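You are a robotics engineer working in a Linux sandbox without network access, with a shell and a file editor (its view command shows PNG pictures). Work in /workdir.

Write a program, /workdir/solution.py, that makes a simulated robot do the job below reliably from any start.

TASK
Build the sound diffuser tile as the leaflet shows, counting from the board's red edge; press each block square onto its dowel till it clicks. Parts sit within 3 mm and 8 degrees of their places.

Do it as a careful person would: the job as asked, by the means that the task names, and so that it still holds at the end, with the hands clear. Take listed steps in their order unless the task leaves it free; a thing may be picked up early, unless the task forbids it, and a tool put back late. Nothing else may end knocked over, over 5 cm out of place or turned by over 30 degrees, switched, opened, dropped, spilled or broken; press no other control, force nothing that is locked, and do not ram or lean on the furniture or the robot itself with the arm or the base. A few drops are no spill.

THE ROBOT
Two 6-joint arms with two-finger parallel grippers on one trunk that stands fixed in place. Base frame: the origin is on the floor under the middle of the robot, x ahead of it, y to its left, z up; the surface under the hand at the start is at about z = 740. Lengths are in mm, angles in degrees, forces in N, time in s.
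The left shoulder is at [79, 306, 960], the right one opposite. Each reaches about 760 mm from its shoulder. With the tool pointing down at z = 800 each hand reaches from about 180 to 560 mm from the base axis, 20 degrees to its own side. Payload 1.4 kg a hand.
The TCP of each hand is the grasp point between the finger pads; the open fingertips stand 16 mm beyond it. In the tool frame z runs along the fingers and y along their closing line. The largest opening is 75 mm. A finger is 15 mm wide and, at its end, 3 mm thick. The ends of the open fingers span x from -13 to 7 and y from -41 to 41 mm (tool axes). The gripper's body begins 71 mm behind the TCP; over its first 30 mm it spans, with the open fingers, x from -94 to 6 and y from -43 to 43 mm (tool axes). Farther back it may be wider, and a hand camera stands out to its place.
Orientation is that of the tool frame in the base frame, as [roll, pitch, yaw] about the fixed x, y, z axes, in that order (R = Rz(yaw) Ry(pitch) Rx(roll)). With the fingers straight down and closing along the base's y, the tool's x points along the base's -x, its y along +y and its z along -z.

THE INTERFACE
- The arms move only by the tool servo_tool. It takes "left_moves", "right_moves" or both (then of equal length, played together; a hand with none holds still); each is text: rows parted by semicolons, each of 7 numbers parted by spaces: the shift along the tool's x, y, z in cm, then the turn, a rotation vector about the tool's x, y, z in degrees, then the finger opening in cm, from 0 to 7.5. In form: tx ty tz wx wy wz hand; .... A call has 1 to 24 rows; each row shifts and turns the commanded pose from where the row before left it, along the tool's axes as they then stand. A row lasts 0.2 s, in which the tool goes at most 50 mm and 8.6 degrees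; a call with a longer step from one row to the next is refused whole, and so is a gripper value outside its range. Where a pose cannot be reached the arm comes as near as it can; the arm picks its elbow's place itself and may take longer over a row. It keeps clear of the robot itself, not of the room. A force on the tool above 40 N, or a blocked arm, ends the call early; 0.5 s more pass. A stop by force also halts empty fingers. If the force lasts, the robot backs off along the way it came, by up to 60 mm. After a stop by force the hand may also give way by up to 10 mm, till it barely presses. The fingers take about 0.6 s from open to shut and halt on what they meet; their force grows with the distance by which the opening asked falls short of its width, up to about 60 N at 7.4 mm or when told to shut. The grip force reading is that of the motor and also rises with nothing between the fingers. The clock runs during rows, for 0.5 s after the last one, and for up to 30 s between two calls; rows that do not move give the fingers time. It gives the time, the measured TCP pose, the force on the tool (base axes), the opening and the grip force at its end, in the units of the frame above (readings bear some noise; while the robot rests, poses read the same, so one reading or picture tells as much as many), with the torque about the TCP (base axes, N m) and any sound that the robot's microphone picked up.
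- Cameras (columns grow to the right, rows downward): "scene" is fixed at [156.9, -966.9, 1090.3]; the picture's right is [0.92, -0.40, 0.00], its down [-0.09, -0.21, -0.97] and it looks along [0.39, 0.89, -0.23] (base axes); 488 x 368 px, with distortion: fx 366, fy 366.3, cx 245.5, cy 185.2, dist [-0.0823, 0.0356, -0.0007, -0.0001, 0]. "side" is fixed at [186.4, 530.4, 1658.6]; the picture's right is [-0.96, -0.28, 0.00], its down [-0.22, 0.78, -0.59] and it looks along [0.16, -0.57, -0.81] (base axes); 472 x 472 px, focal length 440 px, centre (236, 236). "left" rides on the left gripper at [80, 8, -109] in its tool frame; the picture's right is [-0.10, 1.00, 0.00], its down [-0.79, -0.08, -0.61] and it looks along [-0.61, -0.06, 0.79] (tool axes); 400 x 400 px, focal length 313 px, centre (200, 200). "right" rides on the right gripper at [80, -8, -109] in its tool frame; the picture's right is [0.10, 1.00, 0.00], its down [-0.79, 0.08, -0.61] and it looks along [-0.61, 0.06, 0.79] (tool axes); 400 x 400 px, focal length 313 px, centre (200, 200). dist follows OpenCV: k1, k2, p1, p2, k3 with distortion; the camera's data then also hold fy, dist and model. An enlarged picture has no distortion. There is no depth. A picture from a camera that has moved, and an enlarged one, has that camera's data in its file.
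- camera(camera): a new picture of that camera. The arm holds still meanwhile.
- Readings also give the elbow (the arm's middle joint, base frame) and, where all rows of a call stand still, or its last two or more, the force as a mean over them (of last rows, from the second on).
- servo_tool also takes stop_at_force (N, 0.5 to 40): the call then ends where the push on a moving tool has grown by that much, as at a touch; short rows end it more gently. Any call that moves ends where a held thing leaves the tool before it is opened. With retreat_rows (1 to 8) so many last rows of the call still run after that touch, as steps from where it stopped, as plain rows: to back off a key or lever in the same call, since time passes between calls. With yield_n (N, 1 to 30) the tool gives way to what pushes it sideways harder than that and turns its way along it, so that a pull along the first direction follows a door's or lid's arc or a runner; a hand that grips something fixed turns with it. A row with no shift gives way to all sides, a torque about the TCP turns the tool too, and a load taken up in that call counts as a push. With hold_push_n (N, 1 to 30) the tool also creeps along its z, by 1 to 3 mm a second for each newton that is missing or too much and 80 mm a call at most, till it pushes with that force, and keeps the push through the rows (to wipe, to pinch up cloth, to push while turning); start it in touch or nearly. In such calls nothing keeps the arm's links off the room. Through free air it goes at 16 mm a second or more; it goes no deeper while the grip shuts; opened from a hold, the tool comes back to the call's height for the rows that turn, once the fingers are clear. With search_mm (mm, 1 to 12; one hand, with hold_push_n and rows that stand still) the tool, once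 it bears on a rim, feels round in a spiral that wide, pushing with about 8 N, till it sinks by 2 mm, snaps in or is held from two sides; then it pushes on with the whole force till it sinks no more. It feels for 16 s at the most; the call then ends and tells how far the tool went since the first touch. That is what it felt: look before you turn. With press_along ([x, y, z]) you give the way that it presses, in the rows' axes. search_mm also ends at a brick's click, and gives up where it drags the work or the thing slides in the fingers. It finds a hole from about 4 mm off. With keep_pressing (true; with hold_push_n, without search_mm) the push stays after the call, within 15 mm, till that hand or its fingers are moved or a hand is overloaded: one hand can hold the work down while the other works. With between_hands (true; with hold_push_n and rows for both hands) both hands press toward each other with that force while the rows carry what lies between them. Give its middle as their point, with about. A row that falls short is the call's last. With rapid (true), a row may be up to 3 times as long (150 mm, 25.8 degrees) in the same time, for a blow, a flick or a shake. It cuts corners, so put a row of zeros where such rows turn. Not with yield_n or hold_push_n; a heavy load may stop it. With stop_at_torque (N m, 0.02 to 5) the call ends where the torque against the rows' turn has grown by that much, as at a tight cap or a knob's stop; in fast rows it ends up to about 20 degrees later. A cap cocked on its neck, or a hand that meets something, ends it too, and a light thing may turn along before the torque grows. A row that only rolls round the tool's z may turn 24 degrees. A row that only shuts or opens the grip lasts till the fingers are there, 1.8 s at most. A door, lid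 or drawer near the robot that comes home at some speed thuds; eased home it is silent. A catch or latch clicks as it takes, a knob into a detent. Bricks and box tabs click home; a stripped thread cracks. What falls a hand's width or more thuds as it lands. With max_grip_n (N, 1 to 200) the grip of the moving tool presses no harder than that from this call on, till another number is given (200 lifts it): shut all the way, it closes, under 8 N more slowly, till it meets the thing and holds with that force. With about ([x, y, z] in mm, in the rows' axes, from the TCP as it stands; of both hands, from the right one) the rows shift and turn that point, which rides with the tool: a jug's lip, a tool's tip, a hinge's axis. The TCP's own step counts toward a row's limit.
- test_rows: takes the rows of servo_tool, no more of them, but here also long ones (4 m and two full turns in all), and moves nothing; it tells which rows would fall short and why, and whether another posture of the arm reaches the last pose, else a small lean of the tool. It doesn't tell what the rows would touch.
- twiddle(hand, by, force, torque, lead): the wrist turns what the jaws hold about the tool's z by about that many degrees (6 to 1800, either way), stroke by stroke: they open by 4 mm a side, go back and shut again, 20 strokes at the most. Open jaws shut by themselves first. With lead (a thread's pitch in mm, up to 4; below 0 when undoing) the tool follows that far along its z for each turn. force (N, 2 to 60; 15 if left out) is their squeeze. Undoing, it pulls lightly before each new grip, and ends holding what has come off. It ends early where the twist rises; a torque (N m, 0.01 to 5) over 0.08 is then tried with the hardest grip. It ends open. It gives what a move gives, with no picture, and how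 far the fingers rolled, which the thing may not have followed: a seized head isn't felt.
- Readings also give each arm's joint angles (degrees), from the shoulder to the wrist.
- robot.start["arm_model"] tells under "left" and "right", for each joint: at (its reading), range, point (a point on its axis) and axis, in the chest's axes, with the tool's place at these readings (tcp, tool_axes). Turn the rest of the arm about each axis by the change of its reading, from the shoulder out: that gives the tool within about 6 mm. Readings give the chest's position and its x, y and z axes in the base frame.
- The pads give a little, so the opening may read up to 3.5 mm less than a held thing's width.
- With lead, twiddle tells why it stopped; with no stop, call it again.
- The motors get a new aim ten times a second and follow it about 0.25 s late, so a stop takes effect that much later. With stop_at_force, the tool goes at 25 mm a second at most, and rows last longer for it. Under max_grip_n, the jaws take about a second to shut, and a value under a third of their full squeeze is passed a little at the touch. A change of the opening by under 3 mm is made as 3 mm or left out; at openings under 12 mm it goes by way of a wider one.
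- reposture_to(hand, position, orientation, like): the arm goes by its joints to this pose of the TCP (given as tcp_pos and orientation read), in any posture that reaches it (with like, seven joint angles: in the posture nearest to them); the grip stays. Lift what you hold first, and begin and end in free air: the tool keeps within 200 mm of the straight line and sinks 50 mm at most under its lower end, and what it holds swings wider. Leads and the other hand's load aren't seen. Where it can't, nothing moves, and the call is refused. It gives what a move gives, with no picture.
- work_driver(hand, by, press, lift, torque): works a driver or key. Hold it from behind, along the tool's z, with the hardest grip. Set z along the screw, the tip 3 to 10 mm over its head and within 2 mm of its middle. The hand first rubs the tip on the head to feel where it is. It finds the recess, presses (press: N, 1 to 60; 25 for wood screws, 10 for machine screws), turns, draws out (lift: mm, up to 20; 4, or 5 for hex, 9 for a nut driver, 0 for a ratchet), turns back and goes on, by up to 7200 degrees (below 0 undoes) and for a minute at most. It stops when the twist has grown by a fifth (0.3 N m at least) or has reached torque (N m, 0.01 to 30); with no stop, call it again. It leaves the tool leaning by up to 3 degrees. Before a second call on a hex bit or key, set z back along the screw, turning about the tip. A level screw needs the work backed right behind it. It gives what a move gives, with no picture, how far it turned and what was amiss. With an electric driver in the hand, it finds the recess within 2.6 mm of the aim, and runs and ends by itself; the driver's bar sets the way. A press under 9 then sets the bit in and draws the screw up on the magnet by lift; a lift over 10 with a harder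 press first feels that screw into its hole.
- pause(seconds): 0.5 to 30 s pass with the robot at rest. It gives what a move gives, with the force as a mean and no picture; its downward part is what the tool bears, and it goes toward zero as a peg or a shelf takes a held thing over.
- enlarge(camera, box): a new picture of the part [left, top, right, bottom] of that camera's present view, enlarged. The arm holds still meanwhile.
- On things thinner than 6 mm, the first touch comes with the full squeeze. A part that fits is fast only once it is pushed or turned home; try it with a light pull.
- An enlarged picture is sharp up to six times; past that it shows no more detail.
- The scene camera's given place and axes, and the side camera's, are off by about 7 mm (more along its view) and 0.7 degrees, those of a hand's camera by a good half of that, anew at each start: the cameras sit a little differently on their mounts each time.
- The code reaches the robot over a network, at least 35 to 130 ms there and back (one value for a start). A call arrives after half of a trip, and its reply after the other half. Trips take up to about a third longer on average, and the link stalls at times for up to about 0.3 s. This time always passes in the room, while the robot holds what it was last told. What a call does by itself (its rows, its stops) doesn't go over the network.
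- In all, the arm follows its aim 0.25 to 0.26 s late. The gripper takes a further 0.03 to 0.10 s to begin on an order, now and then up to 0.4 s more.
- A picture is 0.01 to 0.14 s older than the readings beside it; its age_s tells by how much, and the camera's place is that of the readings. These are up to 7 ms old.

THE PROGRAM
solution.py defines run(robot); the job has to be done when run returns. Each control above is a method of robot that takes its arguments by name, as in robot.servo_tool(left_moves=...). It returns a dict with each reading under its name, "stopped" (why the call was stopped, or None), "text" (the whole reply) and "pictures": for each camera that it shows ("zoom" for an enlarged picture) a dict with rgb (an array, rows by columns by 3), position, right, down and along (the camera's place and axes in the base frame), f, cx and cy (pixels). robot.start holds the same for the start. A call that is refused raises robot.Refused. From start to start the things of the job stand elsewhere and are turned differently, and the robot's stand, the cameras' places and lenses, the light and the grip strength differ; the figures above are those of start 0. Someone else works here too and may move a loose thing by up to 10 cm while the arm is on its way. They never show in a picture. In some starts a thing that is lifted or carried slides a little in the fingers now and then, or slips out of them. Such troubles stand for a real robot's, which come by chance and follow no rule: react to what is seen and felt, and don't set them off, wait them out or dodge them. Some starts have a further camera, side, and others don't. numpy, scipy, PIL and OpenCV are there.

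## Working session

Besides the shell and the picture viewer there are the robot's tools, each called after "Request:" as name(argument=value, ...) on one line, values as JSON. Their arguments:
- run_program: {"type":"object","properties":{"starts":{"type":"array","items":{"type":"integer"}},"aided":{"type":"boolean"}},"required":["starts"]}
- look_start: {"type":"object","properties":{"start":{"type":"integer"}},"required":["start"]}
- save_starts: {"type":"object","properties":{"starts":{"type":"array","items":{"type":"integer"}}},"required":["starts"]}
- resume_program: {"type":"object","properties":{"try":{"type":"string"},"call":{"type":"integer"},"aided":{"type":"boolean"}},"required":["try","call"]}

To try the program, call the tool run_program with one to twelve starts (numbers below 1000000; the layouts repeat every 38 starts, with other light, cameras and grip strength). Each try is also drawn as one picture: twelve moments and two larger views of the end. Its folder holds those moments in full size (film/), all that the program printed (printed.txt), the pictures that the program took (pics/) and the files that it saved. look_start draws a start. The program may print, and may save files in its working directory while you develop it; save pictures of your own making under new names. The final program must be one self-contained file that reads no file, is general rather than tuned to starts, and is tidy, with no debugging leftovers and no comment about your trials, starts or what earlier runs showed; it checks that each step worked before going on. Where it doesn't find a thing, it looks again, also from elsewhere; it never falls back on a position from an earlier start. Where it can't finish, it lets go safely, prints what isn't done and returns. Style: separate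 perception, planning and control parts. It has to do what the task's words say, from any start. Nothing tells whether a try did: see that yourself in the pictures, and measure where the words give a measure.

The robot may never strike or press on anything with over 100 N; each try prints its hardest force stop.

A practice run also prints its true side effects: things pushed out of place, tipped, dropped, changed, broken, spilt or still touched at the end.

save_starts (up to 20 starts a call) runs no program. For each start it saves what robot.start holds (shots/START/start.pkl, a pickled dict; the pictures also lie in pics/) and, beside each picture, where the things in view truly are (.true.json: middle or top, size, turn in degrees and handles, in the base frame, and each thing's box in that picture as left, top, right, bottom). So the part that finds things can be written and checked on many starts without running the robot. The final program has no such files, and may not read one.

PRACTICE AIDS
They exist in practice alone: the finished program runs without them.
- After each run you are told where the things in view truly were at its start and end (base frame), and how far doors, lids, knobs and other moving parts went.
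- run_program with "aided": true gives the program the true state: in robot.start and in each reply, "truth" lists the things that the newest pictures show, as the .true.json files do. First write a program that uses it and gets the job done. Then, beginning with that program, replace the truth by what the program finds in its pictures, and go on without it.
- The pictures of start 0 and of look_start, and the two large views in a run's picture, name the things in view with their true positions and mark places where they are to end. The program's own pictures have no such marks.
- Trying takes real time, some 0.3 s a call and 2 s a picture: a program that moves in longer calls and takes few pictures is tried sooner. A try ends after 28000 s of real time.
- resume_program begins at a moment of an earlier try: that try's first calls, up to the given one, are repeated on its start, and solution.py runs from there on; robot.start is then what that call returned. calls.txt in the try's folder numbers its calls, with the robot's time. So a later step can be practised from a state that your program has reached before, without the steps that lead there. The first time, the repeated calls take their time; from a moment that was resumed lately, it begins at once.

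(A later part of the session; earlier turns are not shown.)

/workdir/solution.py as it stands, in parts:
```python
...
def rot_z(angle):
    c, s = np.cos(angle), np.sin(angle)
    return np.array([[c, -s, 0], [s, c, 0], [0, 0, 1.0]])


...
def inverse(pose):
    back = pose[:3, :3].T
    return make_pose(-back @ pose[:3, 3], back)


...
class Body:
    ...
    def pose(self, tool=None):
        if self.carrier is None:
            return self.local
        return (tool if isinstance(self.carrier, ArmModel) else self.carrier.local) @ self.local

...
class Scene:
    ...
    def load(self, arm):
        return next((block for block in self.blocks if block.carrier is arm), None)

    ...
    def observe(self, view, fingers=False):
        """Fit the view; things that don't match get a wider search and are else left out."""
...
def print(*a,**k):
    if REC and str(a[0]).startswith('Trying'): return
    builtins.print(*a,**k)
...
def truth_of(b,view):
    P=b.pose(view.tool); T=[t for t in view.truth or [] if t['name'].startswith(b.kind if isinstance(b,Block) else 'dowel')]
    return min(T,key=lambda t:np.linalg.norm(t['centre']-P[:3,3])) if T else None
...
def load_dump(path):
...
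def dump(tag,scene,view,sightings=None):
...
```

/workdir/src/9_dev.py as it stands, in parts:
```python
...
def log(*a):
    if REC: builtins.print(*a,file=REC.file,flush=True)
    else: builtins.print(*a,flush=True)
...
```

```bash
cd /workdir && cat src/3_planning.py
```

```text
# ======================================================================================
# Planning
# ======================================================================================

OPENING = 53.0
GRIP_POINT = np.array([-1.0, 0.0, 7.0])  # the middle of the pads' contact, in the tool frame
GRIP_DEPTHS = (8.0, 18.0)  # of that point under a block's top
TILTS = (-40, -30, -20, -10, 0, 8, 15, 22, 28, 34, 40, 45, 50, 54, 58, 61)  # degrees
FLIP_TILTS = {-40: 50, 50: -40, 54: -36}  # degrees, before and after a quarter turn
BEST_TILT = 15  # degrees: the wrist then stands right over the block
LEAST_GAP, ROOMY_GAP, TRAVEL_GAP = 4.0, 14.0, 20.0
LEAST_RESERVE = 2.6  # degrees
PRESS_FORCES = (21.0, 24.0, 27.0, 30.0)
QUARTERS = np.radians([0, 90, 180, 270])
DOWN = np.array([0.0, 0.0, -1.0])
DETOUR_COST, CLEARING_COST = 4.0, 9.0
HIGH_POSTURES = np.radians([(-12, -10, 22, 0), (12, -27, 15, 0)])  # of the four middle joints
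WALL_GAP = 96.0  # behind the middle of the leaflet
PLATFORM = (make_pose((35, 0, 820)), np.array([250.0, 860.0, 60.0]))

Grip = namedtuple("Grip", "arm tool opening cost blockers")
Site = namedtuple("Site", "room rise pressed")
Transfer = namedtuple("Transfer", "block take put target cell")


@functools.lru_cache
def hand_shape(opening):
    """The hand as spheres (x, y, z, radius) in the tool frame; most are mere points."""
    points = []
    for z in np.linspace(FINGER_SECTIONS[0, 0], FINGER_SECTIONS[-1, 0], 14):
        rear, inner, outer = (np.interp(-z, -FINGER_SECTIONS[:, 0], column)
                              for column in FINGER_SECTIONS.T[1:])
        points += itertools.product(np.linspace(rear, FINGER_FRONT, int((FINGER_FRONT - rear) / 9) + 2),
                                    np.outer((-1, 1), opening / 2 + np.r_[inner, outer]).flat, [z])
    points += [(x, y, z) for x, y, z in itertools.product(np.linspace(-94, 6, 11),
                                                          np.linspace(-43, 43, 9), (-71, -86, -101))
               if z == -71 or abs(x + 44) > 49 or abs(y) > 42]
    motor = [(-44, 0, z, 34) for z in (-120, -145, -170)]
    camera = [(x, 0, -117, 14) for x in range(0, 70, 15)] + [(88, 0, -117, 24)]
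    return np.r_[np.c_[points, np.zeros(len(points))], motor, camera]


def block_shape(block):
    """Points on the surface of a held block, as spheres in the tool frame."""
    ticks = [np.linspace(-side / 2, side / 2, int(side / 12) + 2) for side in block.size]
    points = np.array(list(itertools.product(*ticks)))
    points = points[np.any(abs(points) > block.size / 2 - 0.1, axis=1)]
    return np.c_[transform(block.local, points), np.zeros(len(points))]


def placed_shape(tool, shape):
    return np.c_[transform(tool, shape[:, :3]), shape[:, 3]]


def top_of(pose, size):
    return pose[2, 3] + abs(pose[2, :3]) @ size / 2


def grip_pose(point, yaw, tilt, cant):
    rotation = rot_z(yaw) @ rot_x(np.radians(cant)) @ tool_rotation(0.0, np.radians(tilt))
    return make_pose(point - rotation @ GRIP_POINT, rotation)


def heading(tool):
    """The yaw and tilt of a tool whose closing line is level."""
    yaw = np.arctan2(-tool[0, 1], tool[1, 1])
    return yaw, np.arctan2(tool[:2, 2] @ (np.cos(yaw), np.sin(yaw)), -tool[2, 2])


def bearing(arm, point):
    return np.arctan2(point[1] - arm.foot[1, 3], point[0] - arm.foot[0, 3])


def aligned(pose, direction):
    """The pose turned by the least angle that lays one of its axes along the direction."""
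    axis = max((sign * axis for axis in pose[:3, :3].T for sign in (-1, 1)),
               key=lambda axis: axis @ direction)
    turn = unit(np.cross(axis, direction)) * np.arccos(min(1.0, axis @ direction))
    return make_pose(pose[:3, 3], Rotation.from_rotvec(turn).as_matrix() @ pose[:3, :3])


def squared_in_fingers(local):
    """Where closing fingers bring a block, in the tool frame."""
    return shifted(aligned(local, (0, 1, 0)), (0, -local[1, 3], 0))


def resting_pose(pose, size):
    """The nearest pose at which a block rests on the table."""
    pose = aligned(pose, (0, 0, 1))
    return raised(pose, TABLE_Z - 2 * pose[2, 3] + top_of(pose, size))


def entry_gates(scene, cell):
    """Where a block on its way down to the cell passes its neighbours' top edges, as shifts from
    its seat in the board's axes. It keeps as far from each edge as taller neighbours let it."""
    beside = [(cell_point(block.cell)[:2] - cell_point(cell)[:2], block.size[2])
              for block in scene.blocks if block.cell and max(abs(np.subtract(block.cell, cell))) == 1]
    shifts = np.array(list(itertools.product(np.arange(-2.5, 2.6, 0.25), repeat=2)))
    gates = []
    for level in sorted({height for _, height in beside}, reverse=True):
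        risk = 0.01 * np.sum(shifts ** 2, axis=1)
        for place, height in beside:
            gap = np.max(abs(shifts - place), axis=1) - BLOCK_WIDTH
            risk += np.exp(-gap / 1.5) if height == level else (height > level) * (gap < 0.7)
        gates.append(np.r_[shifts[np.argmin(risk)], level])
    return gates


class Room:
    """Obstacles, as boxes (pose, size) under names."""
    FAR = 40.0

    def __init__(self, boxes):
        self.names = list(boxes)
        self.poses = np.array([pose for pose, _ in boxes.values()])
        self.halves = np.array([size for _, size in boxes.values()]) / 2
        self.extents = np.einsum("mij,mj->mi", abs(self.poses[:, :3, :3]), self.halves)

    def gaps(self, spheres):
        """The distance from the spheres to each box, up to FAR; below zero where they overlap."""
        low = np.min(spheres[:, :3] - spheres[:, 3:], axis=0) - self.FAR
        high = np.max(spheres[:, :3] + spheres[:, 3:], axis=0) + self.FAR
        middles = self.poses[:, :3, 3]
        near = np.all((middles + self.extents > low) & (middles - self.extents < high), axis=1)
        local = (spheres[:, :3] - middles[near, None]) @ self.poses[near, :3, :3]
        beyond = abs(local) - self.halves[near, None]
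        distances = np.linalg.norm(np.maximum(beyond, 0), axis=2) + np.minimum(beyond.max(axis=2), 0)
        gaps = np.full(len(self.names), self.FAR)
        gaps[near] = np.min(distances - spheres[:, 3], axis=1, initial=self.FAR)
        return gaps


class Planner:
    """Finds free ways and viewpoints for the arms in the scene as it is known."""

    def __init__(self, scene):
        self.scene = scene

    def room(self, without=()):
        scene = self.scene
        boxes = {"table": (make_pose((500, 0, TABLE_Z - 50)), (2000, 2000, 100)),
                 "unknown": (make_pose((500, 0, TABLE_Z)), (2000, 2000, 2 * BLOCK_HEIGHTS["grey"])),
                 "platform": PLATFORM}
        for arm in scene.arms.values():
            boxes[arm] = (arm.foot, (110, 110, 220))
        if scene.board:
            field = 3 * PITCH + 2 * DOWEL_RADIUS
            boxes["dowels"] = (scene.board.local, (field, field, BOARD_SIZE[2] + 2 * DOWEL_HEIGHT))
        if scene.leaflet:
            boxes["stand"] = (scene.leaflet.local @ make_pose((0, 0, -60)), (300, 297, 120))
            boxes["wall"] = (make_pose(scene.leaflet.local[:3, 3] + (WALL_GAP + 100, 0, 0)),
                             (200, 2000, 2000))
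        elif scene.board:
            boxes["stand"] = (make_pose(scene.board.local[:3, 3] + (170, 0, 0), rot_y(LEAFLET_LEAN)),
                              (100, 600, 2 * LEAFLET_SIZE[1]))
        for body in scene.bodies:
            if not isinstance(body.carrier, ArmModel):
                boxes[body] = (body.pose(), body.size)
        return Room({name: box for name, box in boxes.items() if name not in without})

    def shape(self, arm, opening):
        load = self.scene.load(arm)
        return np.r_[hand_shape(BLOCK_WIDTH), block_shape(load)] if load else hand_shape(opening)

    def free_height(self, arm, tool, opening):
        """How far to rise from this pose to be clear for travel, within the arm's reach."""
        room, shape, height = self.room(), self.shape(arm, opening), 0.0
        while (height < 180 and arm.reaches(raised(tool, height + 8), 1.0)
               and room.gaps(placed_shape(raised(tool, height), shape)).min() < TRAVEL_GAP + 4):
            height += 8
        return height

    def route(self, arm, start, goal, opening):
        """Postures that lead from start to goal over the obstacles, or None."""
        room, shape = self.room(), self.shape(arm, opening)

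        def gaps(joints):
            return room.gaps(placed_shape(arm.true_tool(joints), shape))

        def free(a, b, needed):
            count = int(np.degrees(abs(b - a) @ (1, 1, 1, 0.6, 0.4, 0.3)) / 2) + 2
            return all(np.all(gaps(joints) >= needed) for joints in np.linspace(a, b, count))

        def lifted(joints, needed):
            """The posture itself, and those reached from it on the way to a high posture."""
            postures = [joints + share * np.r_[0, high - joints[1:5], 0]
                        for share, high in itertools.product((0.2, 0.45, 0.7, 1), HIGH_POSTURES)]
            return [joints] + [posture for posture in postures if free(joints, posture, needed)]

        for gap in (TRAVEL_GAP, 2 * LEAST_GAP, 1.0):
            needed = np.minimum(np.minimum(gaps(start), gaps(goal)) - 2, gap)
            if free(start, goal, needed):
                return [goal]
            ways = [(start, first, second, goal) for first, second in
                    itertools.product(lifted(start, needed), lifted(goal, needed))]
            for way in sorted(ways, key=lambda way: np.linalg.norm(np.diff(way, axis=0), axis=1).sum()):
                if free(way[1], way[2], needed):
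                    return [b for a, b in zip(way, way[1:]) if b is not a]
        return None

    def viewpoint(self, arm, target, distance, yaw, tilt):
        """A free posture from which the camera sees the target, as near as may be to the
        wished distance and heading, or None."""
        room, shape = self.room(), self.shape(arm, FULL_OPENING)
        sight = rot_y(np.radians(-21))[:, 2]  # the middle of the view ahead of the fingers
        changes = itertools.product((0, 25, -25, 50, -50, 80, -80, 120, 170),
                                    (0, 20, -20, 45, -45, 80, -80),
                                    (0, -8, 8, -16, 16, -25, 25, -35, 35, 45))
        for farther, turn, lean in sorted(changes, key=lambda c: np.abs(c) @ (0.3, 0.6, 1)):
            rotation = tool_rotation(yaw + np.radians(turn), tilt + np.radians(lean))
            tool = make_pose(target - rotation @ (arm.mount[:3, 3] + (distance + farther) * sight),
                             rotation)
            if (distance + farther > 170 and arm.reaches(tool, 4.0)
                    and room.gaps(placed_shape(tool, shape)).min() > TRAVEL_GAP):
                return arm.joints_for(tool)
        return None


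class Sequencer:
    """Chooses which block goes where next, by which arm and with which grip."""

    def __init__(self, scene, planner):
        self.scene, self.planner = scene, planner
        self.setbacks = Counter()  # by block, by cell and by (arm, tilt)
        corners = transform(scene.board.local, box_corners(BOARD_SIZE) * 0.8)
        known = np.r_[corners, [block.local[:3, 3] for block in scene.blocks]]
        self.table = cv2.convexHull(known[:, :2].astype(np.float32))

    def site(self, block, pose, pressed):
        foot = 2 * pose[2, 3] - top_of(pose, block.size)
        rise = 22 + max([DOWEL_HEIGHT] + [
            top_of(other.pose(), other.size) - foot for other in self.scene.resting
            if other is not block and np.linalg.norm((other.pose() - pose)[:2, 3]) < 72])
        return Site(self.planner.room((block, "unknown", pressed and "dowels")), rise, pressed)

    def judge(self, arm, tool, opening, site, grace=0.0):
        """The grip at this tool pose, with the loose blocks in its way, or None. The limits
        on gaps and on the joints' reserve are eased by grace."""
        room, rise, pressed = site
        joints = arm.joints_for(tool)
        reserve = arm.reserve(joints)
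        if min(reserve, arm.reserve(arm.joints_for(raised(tool, rise)))) < LEAST_RESERVE - grace:
            return None
        gaps = room.gaps(placed_shape(tool, hand_shape(opening)))
        blockers = [name for name, gap in zip(room.names, gaps) if gap < LEAST_GAP - grace]
        if not all(name in self.scene.loose for name in blockers):
            return None
        tight = ramp(gaps[gaps >= LEAST_GAP], ROOMY_GAP, LEAST_GAP)
        cost = np.sum(tight ** 2) + ramp(reserve, 12.0, 0.0) + CLEARING_COST * len(blockers)
        cost += ((np.degrees(heading(tool)[1]) - BEST_TILT) / 35) ** 2
        if pressed:
            lead = arm.lead(joints, tool[:3, 3], PRESS_FORCES[0] * DOWN)
            cost += (np.degrees(np.linalg.norm(lead[3:])) / 9) ** 4
        return Grip(arm, tool, opening, cost, blockers)

    def all_grips(self, block, pose, pressed=False, tilts=TILTS, skew=0, cant=0, short=0):
        """The grips of the block at this pose, each with its key (arm, tilt, depth). They are
        skew to its faces and canted sideways by so many degrees, and so far short of its middle."""
        site, top = self.site(block, pose, pressed), top_of(pose, block.size)
        middle = transform(pose, (0, 0, min(block.size[2] / 2 - 10, 15)))
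        yaws = [np.arctan2(-axis[0], axis[1]) + np.radians(skew + turn)
                for axis in pose[:3, :2].T if abs(axis[2]) < 0.5 for turn in (0, 180)]
        depths = [depth for depth in GRIP_DEPTHS if depth + 19 < 2 * (top - pose[2, 3])]
        for arm, tilt, depth, yaw in itertools.product(self.scene.arms.values(), tilts, depths, yaws):
            point = np.r_[middle[:2], top - depth] - short * rot_z(yaw)[:, 0]
            grip = self.judge(arm, grip_pose(point, yaw, tilt, cant), OPENING + abs(skew) / 2, site)
            if grip:
                extra = 0.3 * (depth < depths[-1]) + (skew / 12) ** 2 + (cant / 6) ** 2 + (short / 6) ** 2
                yield (arm, tilt, depth), grip._replace(cost=grip.cost + extra + self.setbacks[arm, tilt])

    @staticmethod
    def best_by_key(grips):
        return dict(sorted(grips, key=lambda entry: -entry[1].cost))

    def grips(self, block, pose, pressed=False):
        return self.best_by_key(self.all_grips(block, pose, pressed))

    def rough_grips(self, block):
        """Grips that will do to fetch a block from the end of the arm's reach."""
        ways = itertools.product((0, 10, -10, 20, -20, 30, -30), (0, 7, -7, 13, -13), (0, 6, 11))
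        return self.best_by_key(entry for way in ways for entry in
                                self.all_grips(block, block.local, False, TILTS[-4:], *way))

    @staticmethod
    def pair(takes, puts):
        """The cost and the two ends of the best grip that serves at both."""
        return min(((takes[key].cost + puts[key].cost, takes[key], puts[key])
                    for key in takes if key in puts), key=lambda option: option[0],
                   default=(np.inf, None, None))

    @staticmethod
    def cheapest(grips):
        return min(grips.values(), key=lambda grip: grip.cost, default=Grip(None, None, 0, 1e3, []))

    def spots(self, block, reserved, lying=False):
        """Free places on the table, roomiest first, out of the reserved grips' way."""
        radius = np.hypot(BLOCK_WIDTH, max(BLOCK_WIDTH, lying * block.size[2])) / 2
        room = self.planner.room(without=(block, "unknown", "table"))
        hands = [placed_shape(grip.tool, hand_shape(grip.opening)) for grip in reserved]
        others = [other.pose()[:2, 3] for other in self.scene.resting if other is not block]
        left, near, width, depth = cv2.boundingRect(self.table)
        found = []
        for x, y in itertools.product(range(left, left + width, 10), range(near, near + depth, 10)):
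            if cv2.pointPolygonTest(self.table, (x, y), False) < 0:
                continue
            column = Room({block: (make_pose((x, y, TABLE_Z)), 2 * np.r_[radius, radius, block.size[2]])})
            axis = np.array([(x, y, TABLE_Z + z, radius) for z in np.linspace(0, block.size[2], 4)])
            gap = room.gaps(axis).min()
            if gap > 10 and all(column.gaps(hand)[0] > ROOMY_GAP for hand in hands):
                space = min([130] + [np.hypot(*(other - (x, y))) for other in others])
                found.append(((130 - space) / 30 + (Room.FAR - gap) / 30, np.array([x, y], float)))
        chosen = []
        for crowding, spot in sorted(found, key=lambda entry: entry[0]):
            if len(chosen) < 24 and all(np.hypot(*(spot - other)) > 45 for _, other in chosen):
                chosen.append((crowding, spot))
        return chosen

    def detour(self, block, takes, seats, reserved):
        """A transfer to a place on the table from which the block can go on, or None."""
        best = (np.inf, None)
        for (crowding, spot), yaw in itertools.product(self.spots(block, reserved), (0, 30, 60)):
            if crowding + self.cheapest(takes).cost >= best[0] - 1:
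                break
            target = make_pose(np.r_[spot, TABLE_Z + block.size[2] / 2], rot_z(np.radians(yaw)))
            there = {key: grip for key, grip in self.grips(block, target).items() if not grip.blockers}
            cost, take, put = self.pair(takes, there)
            onward = self.pair(there, seats)[0] - self.cheapest(seats).cost if seats else 0.0
            if cost + crowding + min(onward, 3 * DETOUR_COST) < best[0]:
                best = (cost + crowding + min(onward, 3 * DETOUR_COST),
                        Transfer(block, take, put, target, None))
        return best[1]

    def set_downs(self, block, arm, local, tilt):
        """The free grips of this tilt, best first, that set a block held so down on the table."""
        lying, puts = abs((tool_rotation(0.0, tilt) @ local[:3, :3])[2, 2]) < 0.7, []
        for (crowding, spot), yaw in itertools.product(self.spots(block, (), lying), range(0, 360, 20)):
            rotation = tool_rotation(np.radians(yaw), tilt) @ local[:3, :3]
            target = resting_pose(make_pose(np.r_[spot, TABLE_Z], rotation), block.size)
            tool = target @ inverse(local)
            put = arm.reaches(tool, LEAST_RESERVE) and self.judge(
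                arm, tool, OPENING, self.site(block, target, False), 2.5)
            if put and not put.blockers:
                puts.append(put._replace(cost=put.cost + crowding))
        return sorted(puts, key=lambda put: put.cost)

    def flips(self, block, pose):
        """Grips, best first, each with the tilt that then turns the block toward upright."""
        found = []
        for (_, tilt, _), grip in self.all_grips(block, pose, tilts=FLIP_TILTS):
            after = np.radians(FLIP_TILTS[tilt])
            turned = tool_rotation(0.0, after) @ (inverse(grip.tool) @ pose)[:3, :3]
            if turned[2, 2] > pose[2, 2] + 0.4:
                found.append((grip, after))
        return sorted(found, key=lambda flip: flip[0].cost)

    def righting(self, block):
        """A transfer that brings a fallen block a step nearer to standing on the table: it is
        turned by a quarter, or else laid where that can be done. None if there is no way."""
        def promising(pose):
            return pose[2, 2] > 0.9 or any(not grip.blockers for grip, _ in self.flips(block, pose))

        plain = sorted((self.grips(block, block.local) or self.rough_grips(block)).values(),
                       key=lambda grip: grip.cost)
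        options = self.flips(block, block.local)[:6] + [(grip, heading(grip.tool)[1]) for grip in plain[:6]]
        for take, tilt in sorted(options, key=lambda option: len(option[0].blockers)):
            local = inverse(take.tool) @ block.local
            put = next((put for put in self.set_downs(block, take.arm, local, tilt)
                        if promising(put.tool @ local)), None)
            transfer = put and self.unblocked(Transfer(block, take, put, put.tool @ local, None))
            if transfer:
                return transfer
        return None

    def unblocked(self, transfer, reserved=(), tried=()):
        """The transfer itself, or one that first takes a block out of its way, or None."""
        if transfer is None:
            return None
        blockers = transfer.take.blockers + transfer.put.blockers
        if not blockers:
            return transfer
        reserved, tried = (*reserved, transfer.take, transfer.put), (*tried, transfer.block)
        for block in sorted(blockers, key=lambda block: -block.size[2]):
            takes = {key: grip for key, grip in self.grips(block, block.local).items()
                     if block.upright and not set(grip.blockers) & set(tried)}
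            clearing = self.unblocked(self.detour(block, takes, None, reserved), reserved, tried)
            if clearing:
                return clearing
        return None

    def next_transfer(self, kind, cells):
        """The next move toward filling these cells with blocks of this kind, or None."""
        for block in self.scene.loose:
            transfer = not block.upright and self.righting(block)
            if transfer:
                return transfer
        blocks = [block for block in self.scene.loose if block.kind == kind and block.upright]
        if not blocks:
            return None
        takes = {block: self.grips(block, block.local) for block in blocks}
        seats = {cell: self.grips(Block(kind, None), self.scene.board.seat(cell, kind), True)
                 for cell in cells}
        direct, costs = {}, {}
        for block, cell in itertools.product(blocks, cells):
            direct[block, cell] = self.pair(takes[block], seats[cell])
            round_about = (self.cheapest(takes[block]).cost + self.cheapest(seats[cell]).cost
                           + DETOUR_COST * (1 + block.detours ** 2 / 2))
            costs[block, cell] = min(direct[block, cell][0], round_about)
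        for cell in sorted(cells, key=lambda cell: (self.setbacks[cell] // 2, -self.farness(cell))):
            def total(block):
                later = [other for other in cells if other != cell]
                rest = min(sum(min(costs[pair], 20) for pair in zip(order, later)) for order in
                           itertools.permutations(other for other in blocks if other is not block))
                return costs[block, cell] + 0.6 * rest + 2 * self.setbacks[block]

            for block in sorted(blocks, key=total) if seats[cell] else ():
                cost, take, put = direct[block, cell]
                transfer = None
                if cost > costs[block, cell]:
                    transfer = self.unblocked(
                        self.detour(block, takes[block] or self.rough_grips(block), seats[cell],
                                    [self.cheapest(seats[cell])]))
                if take and not transfer:
                    transfer = self.unblocked(
                        Transfer(block, take, put, self.scene.board.seat(cell, kind), cell))
                if transfer:
                    return transfer
        return None

    def delivery(self, block, planned):
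        """Where the held block can go as it now sits in the fingers: to the planned place if
        there is one, else onto a free spot of the table. None if there is no such place."""
        arm = block.carrier
        if planned:
            if planned.cell:
                seat = self.scene.board.seat(planned.cell, block.kind)
                targets = [seat @ make_pose(rotation=rot_z(turn)) for turn in QUARTERS]
            else:
                targets = [resting_pose(planned.put.tool @ block.local, block.size)]
            site = self.site(block, targets[0], bool(planned.cell))
            puts = [self.judge(arm, target @ inverse(block.local), OPENING, site, 2.5)
                    for target in targets]
            puts = [put for put in puts if put and not put.blockers]
            if puts:
                put = min(puts, key=lambda put: put.cost)
                return Transfer(block, None, put, put.tool @ block.local, planned.cell)
        for turn in QUARTERS[[0, 1, 3, 2]]:
            top = rot_y(turn) @ block.local[:3, 2]
            tilt = np.arctan2(-top[0], -top[2])
            puts = self.set_downs(block, arm, block.local, tilt) if top[2] < -0.3 else []
            if puts:
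                return Transfer(block, None, puts[0], puts[0].tool @ block.local, None)
        return None

    def farness(self, cell):
        """Far cells are filled first: the hand has to lean over the near ones to reach them."""
        point = transform(self.scene.board.local, cell_point(cell))
        return min(np.hypot(*(point - arm.foot[:3, 3])[:2]) for arm in self.scene.arms.values())
```

```bash
cd /workdir && f() { grep -v "^   see\|^MOVED" runs/021_start$1/log.txt | sed 's/  */ /g; s/\[ /[/g' | cut -c1-${2:-170}; }; f 39 > /tmp/39; grep -n "didn't click" /tmp/39 | head -1; n=$(grep -n "didn't click" /tmp/39 | head -1 | cut -d: -f1); sed -n "$((n-24)),$((n+22))p" /tmp/39; echo ...; grep -n "TRANSFER\|SETBACK\|HOME\|!!" /tmp/39 | tail -32 | cut -c1-330
```

```text
144:SETBACK 569.5 303 the orange block didn't click
 thread 4.0 [1.1 -1.2 1.3]
 pressed 21.0 5 [-0.6, -0.1, 21.2] [0. -0. -0.2]
 HOME
TRANSFER 501.0 262 orange block [215.1 -17.2] right [38.9 8. ] (1, 2) [90.4 8. ]
 settle 0 [0. -2.4 -0.2]
 settle 0 [-0.1 -1.2 0.1]
 destination tile 330 0.84
 sight [2.4 -0.5 62.4] tile 319 0.84
 settle 2 [-1. -0.8 -2.1]
 gate [-2.2 0. 55. ] [0.7 -2.2 -9.1]
 sight [-1.4 -0.1 35.5] tile 367 0.88
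 settle 3 [-0.1 -0.6 -0.4]
 gate [-2.2 -2.2 30. ] [0.2 -2.1 -8.1]
 sight [0.9 -1.2 16.9] tile 367 0.90
 settle 3 [0.1 -0.9 0. ]
 thread 4.0 [0.7 -1. 3.1]
 pressed 21.0 5 [-3.4, 0.5, 21.8] [0.8 -0.2 0.5]
 sight [1. -0.3 0.4] tile 400 0.90
 pressed 24.0 5 [-3.5, 3.3, 24.7] [0.3 -0.5 -0.4]
 sight [1.2 -0.4 0.3] tile 396 0.92
 pressed 27.0 5 [-5.7, 3.5, 25.6] [0.7 0.1 -0.1]
 sight [1.1 -0.3 -0.2] tile 398 0.91
 pressed 30.0 5 [-5.2, 3.5, 29.4] [0.5 0.3 -0.1]
 sight [0.8 0.1 -0.1] tile 399 0.90
SETBACK 569.5 303 the orange block didn't click
 destination tile 309 0.89
 sight [-0.2 1.9 61.7] tile 322 0.86
 settle 0 [-0.1 -0.4 -0.3]
 gate [-2.2 0. 55. ] [-0.7 -0.1 -8. ]
 sight [-1.6 2.3 35.8] tile 372 0.89
 settle 0 [0.7 0.1 -1.2]
 gate [-2.2 -2.2 30. ] [1.1 0.9 -5.9]
 sight [-1.4 0.7 17.7] tile 375 0.91
 settle 2 [0.1 -1.2 -0.7]
 thread 4.0 [-0. -0.5 3.5]
 pressed 21.0 5 [-3.3, 0.7, 21.5] [0.9 -0.2 0.8]
 sight [1.5 -0.4 0.4] tile 399 0.92
 pressed 24.0 5 [-5.2, -0.4, 23.0] [0.6 -0.5 0.3]
 sight [0.5 0.5 0.3] tile 399 0.91
 pressed 27.0 5 [-3.2, 2.8, 27.0] [0.8 0. 0.3]
 sight [1. -0.1 0. ] tile 397 0.91
 pressed 30.0 5 [-6.4, 1.8, 27.7] [0.5 0.2 -0.4]
 sight [1.5 -0. -0.1] tile 398 0.91
SETBACK 615.3 334 the orange block didn't click
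 destination tile 313 0.90
 sight [-1. 1.4 61.1] tile 333 0.86
 settle 0 [-0.9 -0.8 -0.9]
...
144:SETBACK 569.5 303 the orange block didn't click
163:SETBACK 615.3 334 the orange block didn't click
182:SETBACK 657.6 363 the orange block didn't click
201:SETBACK 700.3 392 the orange block didn't click
204:TRANSFER 720.0 403 grey block [507.9 -370.8] right [91.9 15. ] [217. -18.] [-0. 15.]
209:TRANSFER 751.6 419 orange block [598.2 -361.9] right [53.2 45. ] (3, 1) [91.3 45. ]
211:SETBACK 761.1 424 the orange block isn't under the fingers
212:TRANSFER 766.2 428 orange block [598.2 -361.7] right [53.2 50. ] [557. -368.] [60. 50.]
213:SETBACK 774.0 432 the orange block isn't where it was
216:TRANSFER 789.2 444 grey block [436. -418.] right [25.7 15. ] [217. -198.] [-0. 15.]
223:TRANSFER 818.4 459 orange block [541.4 -346.2] right [50.2 28. ] (3, 1) [91.3 28. ]
239: HOME
240:TRANSFER 872.0 489 orange block [225.4 -317. ] right [80. 8.] (1, 2) [91.2 8. ]
258: HOME
259:TRANSFER 932.5 524 purple block [387.7 201.5] left [-118.8 15. ] (0, 0) [-88.8 15. ]
270: HOME
271:TRANSFER 987.9 552 purple block [409.3 -326.9] right [19.7 8. ] (1, 3) [1.5 8. ]
285: HOME
286:TRANSFER 1037.4 581 purple block [428.8 64.9] left [-13.5 28. ] (2, 2) [1.3 28. ]
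302:!! 617 1100.9 None ["left hand out of reach, approached as far as the arm can: row 3 (row 3: the arm would meet the robot's body; short by 9.0 mm and 2.0 degrees)"]
303:SETBACK 1100.9 617 the left arm fell short of its aim
304:!! 622 1107.9 None ['heard: pop']
315:SETBACK 1128.2 635 the held purple block and its place aren't seen clearly
322:SETBACK 1150.9 651 the held purple block and its place aren't seen clearly
329:SETBACK 1173.9 667 the held purple block and its place aren't seen clearly
332:TRANSFER 1191.6 678 purple block [477.2 182. ] left [-90.5 22. ] (2, 2) [-1.5 22. ]
341:SETBACK 1225.4 698 the held purple block and its place aren't seen clearly
355:!! 727 1271.4 None ["left hand out of reach, approached as far as the arm can: row 3 (row 3: the arm would meet the robot's body; short by 23.0 mm and 4.0 degrees)"]
356:SETBACK 1271.4 727 the left arm fell short of its aim
363:SETBACK 1293.3 743 the held purple block and its place aren't seen clearly
377:!! 770 1336.0 None ["left hand out of reach, approached as far as the arm can: row 3 (row 3: the arm would meet the robot's body; short by 21.0 mm and 4.0 degrees)"]
378:SETBACK 1336.0 770 the left arm fell short of its aim
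```

```bash
cd /workdir && cat > dev/h.py <<'E'
# held block: truth vs estimate per dump.  usage: h.py RUN k0 k1
import sys,glob; sys.path.insert(0,'/workdir')
from solution import *
import solution as S
for k in range(int(sys.argv[2]),int(sys.argv[3])+1):
    f=glob.glob('/workdir/runs/%s/dump/%03d_*'%(sys.argv[1],k))
    if not f: continue
    sc,v=load_dump(f[0]); L=sc.load(v.arm)
    if not L: continue
    sc.observe(v)
    t=truth_of(L,v); b=truth_of(sc.board,v)
    if not t or not b: print(k,'not seen'); continue
    Rb=rot_z(np.radians(b['yaw'])); P=inverse(sc.board.local)@L.pose(v.tool)
    print(k,L.kind,'true',(np.array(t['centre'])-b['centre'])@Rb,'yaw',(t['yaw']-b['yaw']+45)%90-45,'tilt',t['tilt'],'| est',P[:3,3],'tilt',np.degrees(P[:2,2]),'yaw %.1f'%((np.degrees(np.arctan2(P[1,0],P[0,0]))+45)%90-45),'board',b['centre'],b['yaw'],'w',v.opening)
E
grep -n "TRANSFER\|   see\|SLID" runs/021_start39/log.txt | sed 's/  */ /g' | cut -c1-120 | sed -n '8,22p'; ls runs/021_start39/dump | wc -l; python3 dev/h.py 021_start39 62 84
```

```text
90:TRANSFER 357.8 188 orange block [299.9 57.5] right [159. 15.] (0, 3) [90.3 15. ]
111:TRANSFER 447.4 233 orange block [ 345.5 -364.2] right [-106. 8.] (2, 0) [0.4 8. ]
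123:TRANSFER 501.0 262 orange block [215.1 -17.2] right [38.9 8. ] (1, 2) [90.4 8. ]
204:TRANSFER 720.0 403 grey block [ 507.9 -370.8] right [91.9 15. ] [217. -18.] [-0. 15.]
209:TRANSFER 751.6 419 orange block [ 598.2 -361.9] right [53.2 45. ] (3, 1) [91.3 45. ]
212: see 102 call 424 weak Leaflet [570.1 -93.3 872.7] 1062 1.00 23 0.52 None
213: see 102 call 424 BAD orange None [ 598.2 -361.7 767.5] 11511 0.00 61 0.03 ([546.0, -341.0, 767.0], 0)
215:TRANSFER 766.2 428 orange block [ 598.2 -361.7] right [53.2 50. ] [ 557. -368.] [60. 50.]
216: see 103 call 430 BAD orange None [ 598.1 -361.8 767.5] 3330 0.00 37 0.00 ([546.0, -341.0, 767.0], 0)
217: see 104 call 432 BAD orange None [ 598.1 -361.8 767.5] 2502 0.12 40 0.00 ([546.0, -341.0, 767.0], 0)
221:TRANSFER 789.2 444 grey block [ 436. -418.] right [25.7 15. ] [ 217. -198.] [-0. 15.]
222: see 109 call 446 weak Board [367.9 -90.6 750. ] 1890 0.85 36 0.50 ([372.0, -86.0, 756.0], 0)
229:TRANSFER 818.4 459 orange block [ 541.4 -346.2] right [50.2 28. ] (3, 1) [91.3 28. ]
234: see 114 call 469 weak grey None [ 217.2 -198. 792.5] 5895 0.43 33 0.73 ([219.0, -195.0, 792.0], 0)
247:TRANSFER 872.0 489 orange block [ 225.4 -317. ] right [80. 8.] (1, 2) [91.2 8. ]
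171
62 orange true [-58.4 -22.   50. ] yaw 0.0 tilt 0 | est [-58.4 -21.1  55.9] tilt [ 0.1 -0.1] yaw 0.3 board [372.0, -85.0, 756.0] -89.0 w 37.0
65 orange true [ 74.2  10.7 155. ] yaw 0.0 tilt 1 | est [ 72.6  11.3 159.5] tilt [-1.   0.3] yaw 0.0 board [372.0, -85.0, 756.0] -89.0 w 37.0
66 orange true [20.4 20.6 95. ] yaw 0.0 tilt 1 | est [ 20.6  22.3 100.2] tilt [ 0.1 -0.2] yaw 0.1 board [372.0, -85.0, 756.0] -89.0 w 37.0
67 orange true [20.3 16.6 68. ] yaw 0.0 tilt 1 | est [20.3 18.4 73. ] tilt [0.2 0.1] yaw 0.1 board [372.0, -85.0, 756.0] -89.0 w 37.0
68 orange true [20.3 18.6 50. ] yaw 0.0 tilt 1 | est [20.9 20.8 54.6] tilt [ 0.1 -0. ] yaw 0.5 board [372.0, -85.0, 756.0] -89.0 w 37.0
69 orange true [20.3 18.6 34. ] yaw -1.0 tilt 2 | est [20.1 20.9 38.1] tilt [-0.5 -0.3] yaw -0.6 board [372.0, -85.0, 756.0] -89.0 w 37.0
70 orange true [20.3 18.6 33. ] yaw 0.0 tilt 2 | est [20.2 20.7 38. ] tilt [-0.4 -0.9] yaw -0.0 board [372.0, -85.0, 756.0] -89.0 w 37.0
71 orange true [20.3 18.6 33. ] yaw -1.0 tilt 2 | est [20.  20.8 37.8] tilt [-0.1 -0.6] yaw -0.5 board [372.0, -85.0, 756.0] -89.0 w 37.0
72 orange true [20.3 18.6 33. ] yaw -1.0 tilt 2 | est [20.  20.7 37.9] tilt [ 0.1 -0.8] yaw -0.3 board [372.0, -85.0, 756.0] -89.0 w 37.0
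73 orange true [ 14.4 -33.3 154. ] yaw 0.0 tilt 0 | est [ 14.3 -31.3 159.5] tilt [0.1 0.6] yaw -0.0 board [372.0, -86.0, 756.0] -89.0 w 37.0
74 orange true [18.3 18.7 94. ] yaw 0.0 tilt 1 | est [18.4 19.9 99.2] tilt [-0.2 -0.1] yaw -0.2 board [372.0, -86.0, 756.0] -89.0 w 37.0
75 orange true [17.3 16.7 68. ] yaw 0.0 tilt 1 | est [17.5 18.5 73.8] tilt [-0.2 -0.1] yaw -0.3 board [372.0, -86.0, 756.0] -89.0 w 37.0
76 orange true [18.3 17.7 51. ] yaw 0.0 tilt 1 | est [19.1 18.9 55.5] tilt [-0.1  0.2] yaw 0.3 board [372.0, -86.0, 756.0] -89.0 w 37.0
77 orange true [19.3 18.7 34. ] yaw -1.0 tilt 2 | est [20.2 20.9 38. ] tilt [-0.4 -0.4] yaw -1.1 board [372.0, -86.0, 756.0] -89.0 w 37.0
78 orange true [19.3 18.7 33. ] yaw -1.0 tilt 2 | est [20.2 20.7 38. ] tilt [-0.4 -0.9] yaw -0.7 board [372.0, -86.0, 756.0] -89.0 w 37.0
79 orange true [19.3 18.7 33. ] yaw -1.0 tilt 2 | est [20.1 20.8 37.7] tilt [-0.2 -0.9] yaw -0.7 board [372.0, -86.0, 756.0] -89.0 w 37.0
80 orange true [19.3 18.7 33. ] yaw -1.0 tilt 2 | est [20.2 20.8 37.5] tilt [-0.  -0.9] yaw -0.5 board [372.0, -86.0, 756.0] -89.0 w 37.0
81 orange true [ 15.4 -33.3 154. ] yaw 0.0 tilt 1 | est [ 14.5 -31.  159.4] tilt [0.  0.1] yaw -0.5 board [372.0, -86.0, 756.0] -89.0 w 37.0
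82 orange true [18.3 17.7 94. ] yaw 0.0 tilt 1 | est [18.6 19.3 98.8] tilt [-0.2 -0. ] yaw 0.0 board [372.0, -86.0, 756.0] -89.0 w 37.0
83 orange true [17.3 16.7 70. ] yaw 0.0 tilt 1 | est [17.2 17.7 74.9] tilt [-0.  -0.1] yaw -0.2 board [372.0, -86.0, 756.0] -89.0 w 37.0
84 orange true [19.3 16.7 51. ] yaw 1.0 tilt 1 | est [19.5 18.7 55.7] tilt [ 0.  -0.1] yaw 0.3 board [372.0, -86.0, 756.0] -89.0 w 37.0
```

View /workdir/runs/021_start39/film.png

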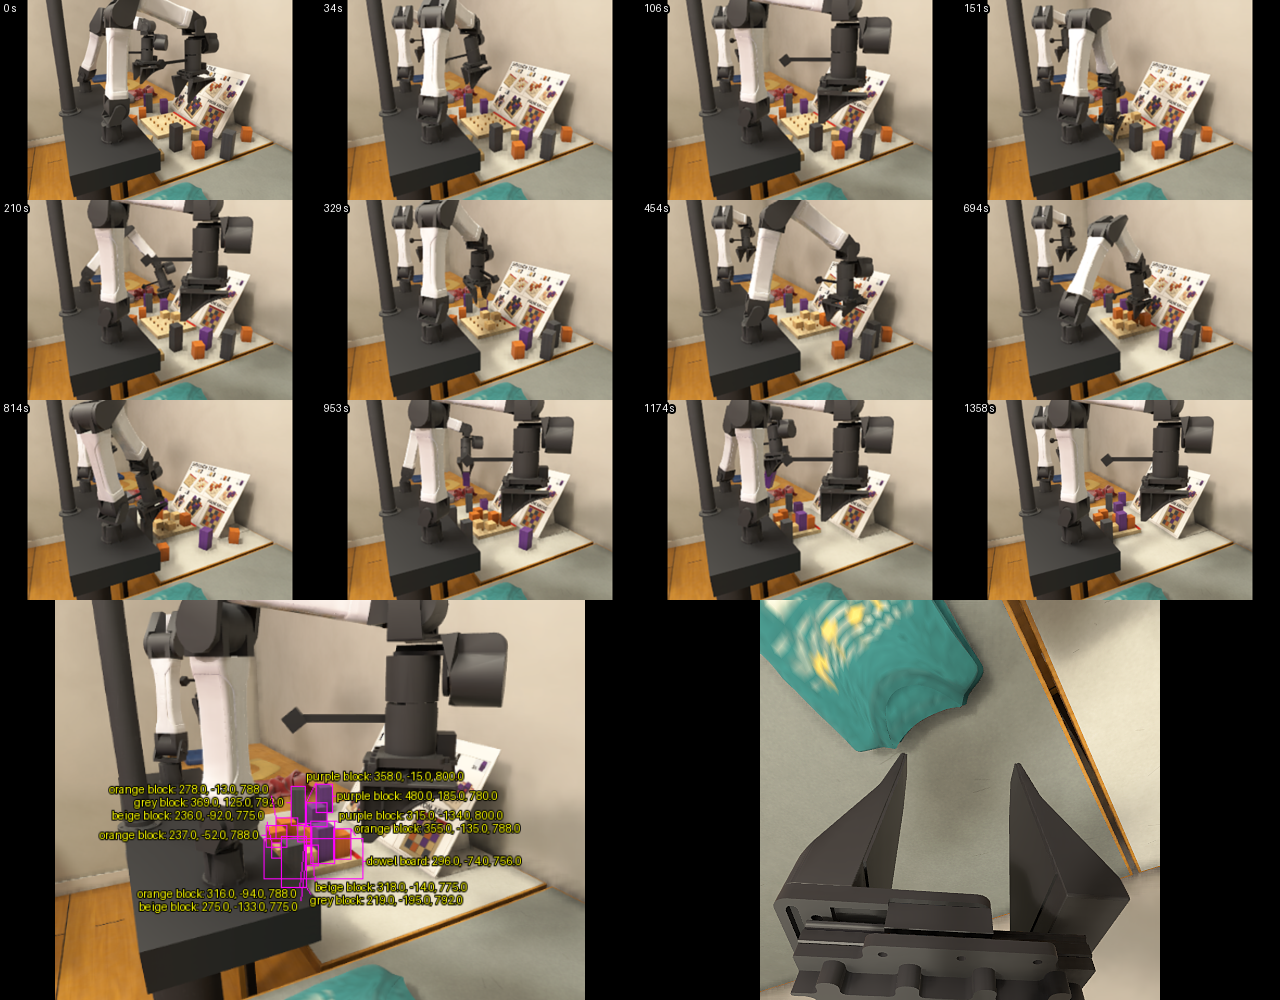

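```bash
cd /workdir && cat > dev/l.sh <<'E'
#!/bin/bash
# usage: l.sh RUN pattern before after [width]
grep -v "^   see" /workdir/runs/$1/log.txt | awk '/^MOVED/{if($2==last)next; last=$2}1' | sed 's/  */ /g; s/\[ /[/g' | grep -m1 -B$3 -A$4 -- "$2" | cut -c1-${5:-130}
E
chmod +x dev/l.sh; dev/l.sh 021_start53 "MOVED 231" 14 8; echo ....; dev/l.sh 021_start53 "MOVED 486" 8 42
```

```text
TRANSFER 371.8 202 orange block [399.8 -429.8] right [-36.5 8. ] (1, 2) [89.9 8. ]
 settle 0 [-0.6 -1.3 2.5]
 settle 0 [0.2 -0.8 2.2]
 destination tile 347 0.80
 sight [-2.6 1. 60.6] tile 387 0.89
 settle 2 [0.1 0.8 0.9]
 gate [-2.2 0. 55. ] [-4. -1.2 -7.5]
 sight [-4. 0.9 37.5] tile 402 0.92
 settle 2 [-1.6 -0.5 -1.3]
 gate [-2.2 -2.2 30. ] [-1.9 -2.2 -6.7]
 sight [-2.9 2.2 20.6] tile 409 0.90
 settle 2 [-1.3 -0.8 0.6]
 thread 4.0 [-1.8 -0.5 8.1]
 thread 10.0 [-2.1 -1.1 7.1]
MOVED 231 426.2 dowel board [458.0, -141.0, 756.0] -91.0 0
 sight [-7.4 -2.3 10.6] tile 437 0.53
NOTE settle 6 [-4.8 0.6 -1.2]
SETBACK 440.9 240 the right hand doesn't come to its aim
 destination tile 341 0.79
 sight [-0.3 0.3 61. ] tile 338 0.82
 settle 1 [-0.6 0.3 -0.5]
 gate [-2.2 0. 55. ] [-1.9 -0.2 -6.9]
 sight [-4.5 -0.8 35.4] tile 359 0.86
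....
 sight [-0.2 -0.5 16.3] tile 243 0.90
 settle 0 [-0.2 -0.5 -1.7]
 thread 4.0 [-0.7 1.2 1. ]
 pressed 21.0 11 [1.2, 0.1, 21.1] [-0.7 -0.1 0. ]
 HOME
TRANSFER 864.0 476 grey block [316.8 -158.3] right [-18. 22.] (1, 1) [88.7 22. ]
 settle 0 [1.1 -0.6 1. ]
 settle 2 [0.2 -1.2 -0.9]
MOVED 486 881.8 grey block [320.0, -162.0, 900.0] -18.0 2
MOVED 487 886.3 grey block [466.0, -261.0, 894.0] 88.0 1
 destination tile 210 0.79
MOVED 489 890.2 grey block [473.0, -128.0, 924.0] -1.0 2
MOVED 490 892.0 grey block [473.0, -124.0, 901.0] -2.0 2
 sight [-2.5 -0.9 110.7] tile 143 0.84
MOVED 494 897.9 grey block [475.0, -121.0, 901.0] -1.0 1
 settle 3 [-0.1 -1.1 -1.1]
MOVED 495 900.5 grey block [475.0, -122.0, 886.0] -1.0 1
 gate [-2.2 0. 105. ] [-0. -1.9 -8.4]
MOVED 496 902.1 grey block [473.0, -123.0, 874.0] -1.0 1
 sight [-3.4 0.6 84. ] tile 182 0.85
MOVED 499 906.4 grey block [472.0, -121.0, 877.0] -1.0 1
 settle 2 [-1.2 -0.6 -0.3]
MOVED 500 909.1 grey block [474.0, -121.0, 863.0] -1.0 1
 gate [-2.2 -2.2 80. ] [0.6 -2.3 -7.9]
MOVED 501 910.7 grey block [475.0, -122.0, 851.0] -1.0 1
 sight [-0.2 0. 61. ] tile 193 0.91
 settle 2 [-0.3 -0.4 -0.9]
MOVED 505 917.6 grey block [477.0, -122.0, 836.0] -1.0 1
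 gate [-2.2 1.2 55. ] [-0.8 -1.2 -8.8]
MOVED 506 919.2 grey block [473.0, -124.0, 825.0] -1.0 1
 sight [-2.5 -1.3 34.8] tile 225 0.92
 settle 2 [-0.4 0.1 -0.4]
MOVED 510 925.8 grey block [476.0, -124.0, 814.0] -1.0 1
 gate [1.2 -2.2 30. ] [2.6 0.3 -6.1]
 sight [1.6 -0.2 23.7] tile 226 0.92
NOTE settle 6 [1.9 0. 5. ]
SETBACK 940.1 519 the right hand doesn't come to its aim
MOVED 524 946.8 grey block [343.0, -116.0, 896.0] -1.0 3
 destination tile 212 0.80
MOVED 526 950.9 grey block [475.0, -124.0, 917.0] 88.0 2
MOVED 527 952.5 grey block [475.0, -125.0, 898.0] 88.0 2
 sight [0.4 -0.5 107.7] tile 150 0.70
 settle 0 [-1.2 -0.6 -1.6]
 gate [-2.2 0. 105. ] [-1.5 -0.3 -11.1]
 sight [-3.1 1.2 83.3] tile 166 0.84
 settle 3 [-0.2 0.6 -1. ]
MOVED 537 968.4 grey block [471.0, -123.0, 863.0] 89.0 1
 gate [-2.2 -2.2 80. ] [-1.5 -0.5 -8.6]
 sight [0.1 3.4 60.7] tile 168 0.90
 settle 1 [-1. -0.2 -1.5]
 gate [-2.2 1.2 55. ] [-0.8 -0.2 -9.3]
```

```bash
cd /workdir && dev/l.sh 021_start61 "^!! 71" 3 3 300; echo ...; dev/l.sh 021_start61 "SLID 71" 8 14; echo ...; grep "TRANSFER\|SETBACK\|HOME\|!!\|MOVED.*board\|SLID\|NOTE load" runs/021_start61/log.txt | sed 's/  */ /g' | cut -c1-130 | tail -42
```

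```text
 sight [-0.6 -0.2 18.6] tile 236 0.89
 settle 0 [-0.6 -0.2 0.6]
 thread 4.0 [-0.4 0.9 1. ]
!! 71 131.8 stopped in row 9 (left hand): the arm was blocked; the commanded pose is now the measured one ['stopped in row 9 (left hand): the arm was blocked; the commanded pose is now the measured one']
 pressed 21.0 1 [-1.3, 1.1, 2.3] [0.2 0.1 0.5]
 HOME
TRANSFER 137.1 74 beige block [422.9 229.8] left [-7.2 22. ] (1, 0) [4.6 22. ]
...
 sight [-1.4 0.7 18.7] tile 296 0.93
 settle 1 [-0.3 0.3 0.7]
 thread 4.0 [-1.4 0.6 0.1]
 pressed 21.0 4 [3.1, -1.8, 19.3] [-0.1 0.3 0.4]
 HOME
TRANSFER 508.6 274 orange block [764.4 -202.1] right [17.8 61.2] [422. -200.] [-0. 61.]
 settle 0 [-3. -1.4 -8.4]
 settle 3 [-0.9 -0. -1.9]
SLID 71 288 [15.9 -1.4 5.4] [-0.4 -2.1 -3.7]
 destination tile 175 0.81
 settle 3 [-2.6 -0.1 -0.9]
TRANSFER 560.9 296 orange block [440.8 -204.3] right [-3.4 28. ] (3, 1) [94.7 28. ]
 settle 1 [-4.2 -3.1 -0.7]
 settle 3 [-1. -1.8 -0.4]
 destination tile 280 0.82
 sight [-9.1 -4.4 56. ] tile 201 0.83
 settle 4 [1.1 -1.1 0.5]
 gate [0. -2.2 55. ] [-8. -5.6 -15.5]
 sight [-6.5 -4.1 30.6] tile 198 0.87
 settle 5 [-0.9 -0.5 -2.3]
 gate [-2.2 0. 30. ] [-8.1 -3.7 -13.6]
 sight [-10. 0.3 12.7] tile 232 0.86
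 settle 3 [-1. 0.9 -0.9]
...
!! 604 1129.8 stopped in row 2 (left hand): the force on the tool passed its limit at 40 N (the readings are from after the stop);
SETBACK 1129.8 604 the left arm was stopped in row 2 (left hand): the force on the tool passed its limit at 40 N (the readings are
TRANSFER 1147.1 617 grey block [538.3 17.2] left [ 5.9 40. ] [ 372. -210.] [-80. 39.6]
MOVED 625 1189.1 dowel board [489.0, 13.0, 840.0] -86.0 8
MOVED 626 1192.7 dowel board [297.0, 38.0, 845.0] -170.0 14
MOVED 628 1195.5 dowel board [340.0, -157.0, 809.0] -170.0 9
MOVED 629 1199.3 dowel board [347.0, -182.0, 755.0] -170.0 1
SETBACK 1199.3 629 the left hand doesn't come to its aim
MOVED 630 1201.7 dowel board [338.0, -161.0, 805.0] -170.0 7
MOVED 631 1202.5 dowel board [331.0, -141.0, 774.0] -169.0 10
MOVED 634 1206.4 dowel board [297.0, 32.0, 842.0] -170.0 10
SLID 123 635 [1. 0.6 0.1] [ 1.3 -3.6 0.5]
MOVED 636 1209.2 dowel board [348.0, -162.0, 766.0] -169.0 6
MOVED 637 1211.8 dowel board [346.0, -164.0, 761.0] -168.0 3
SETBACK 1211.8 637 the left hand doesn't come to its aim
MOVED 642 1218.1 dowel board [296.0, 23.0, 837.0] -170.0 3
SLID 124 643 [4.1 1.2 0.1] [ 0.4 -3.3 3.5]
MOVED 644 1220.9 dowel board [352.0, -117.0, 776.0] 171.0 3
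MOVED 645 1223.9 dowel board [351.0, -118.0, 756.0] 171.0 0
SETBACK 1223.9 645 the left hand doesn't come to its aim
MOVED 646 1225.7 dowel board [350.0, -115.0, 773.0] 171.0 3
MOVED 647 1226.5 dowel board [349.0, -112.0, 761.0] 171.0 3
MOVED 650 1230.6 dowel board [381.0, 69.0, 835.0] 170.0 2
MOVED 652 1233.3 dowel board [348.0, -122.0, 777.0] 171.0 4
MOVED 653 1236.3 dowel board [345.0, -118.0, 758.0] 170.0 1
SETBACK 1236.3 653 the left hand doesn't come to its aim
MOVED 654 1238.1 dowel board [348.0, -118.0, 776.0] 170.0 4
MOVED 658 1246.2 dowel board [441.0, -185.0, 16.0] 132.0 0
!! 658 1246.2 None ['heard: pop, pop, thud, thud, thud']
TRANSFER 1257.5 664 grey block [374.2 156. ] left [-3. 40.] (1, 1) [ 5.2 40. ]
SETBACK 1262.5 668 the grey block isn't where it was
TRANSFER 1277.6 680 grey block [376.4 226.5] left [-93.8 0. ] [532. 200.] [-100. 0.2]
SLID 135 690 [ 1.7 -0. -1.7] [ 0.2 -2.4 0.2]
TRANSFER 1320.5 695 grey block [531.3 198.4] left [-100.2 50. ] [552. 230.] [100. -40.]
TRANSFER 1352.8 711 grey block [551.5 231.9] left [10.1 15. ] (3, 0) [-84.7 15. ]
SETBACK 1387.8 733 the board wasn't found
SETBACK 1414.3 751 the board wasn't found
SETBACK 1441.0 769 the board wasn't found
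SETBACK 1466.7 787 the board wasn't found
TRANSFER 1484.3 798 grey block [ 545.5 -221.8] right [21.2 15. ] (3, 3) [ 3.3 15. ]
SETBACK 1520.6 821 the board wasn't found
SETBACK 1544.8 839 the board wasn't found
```

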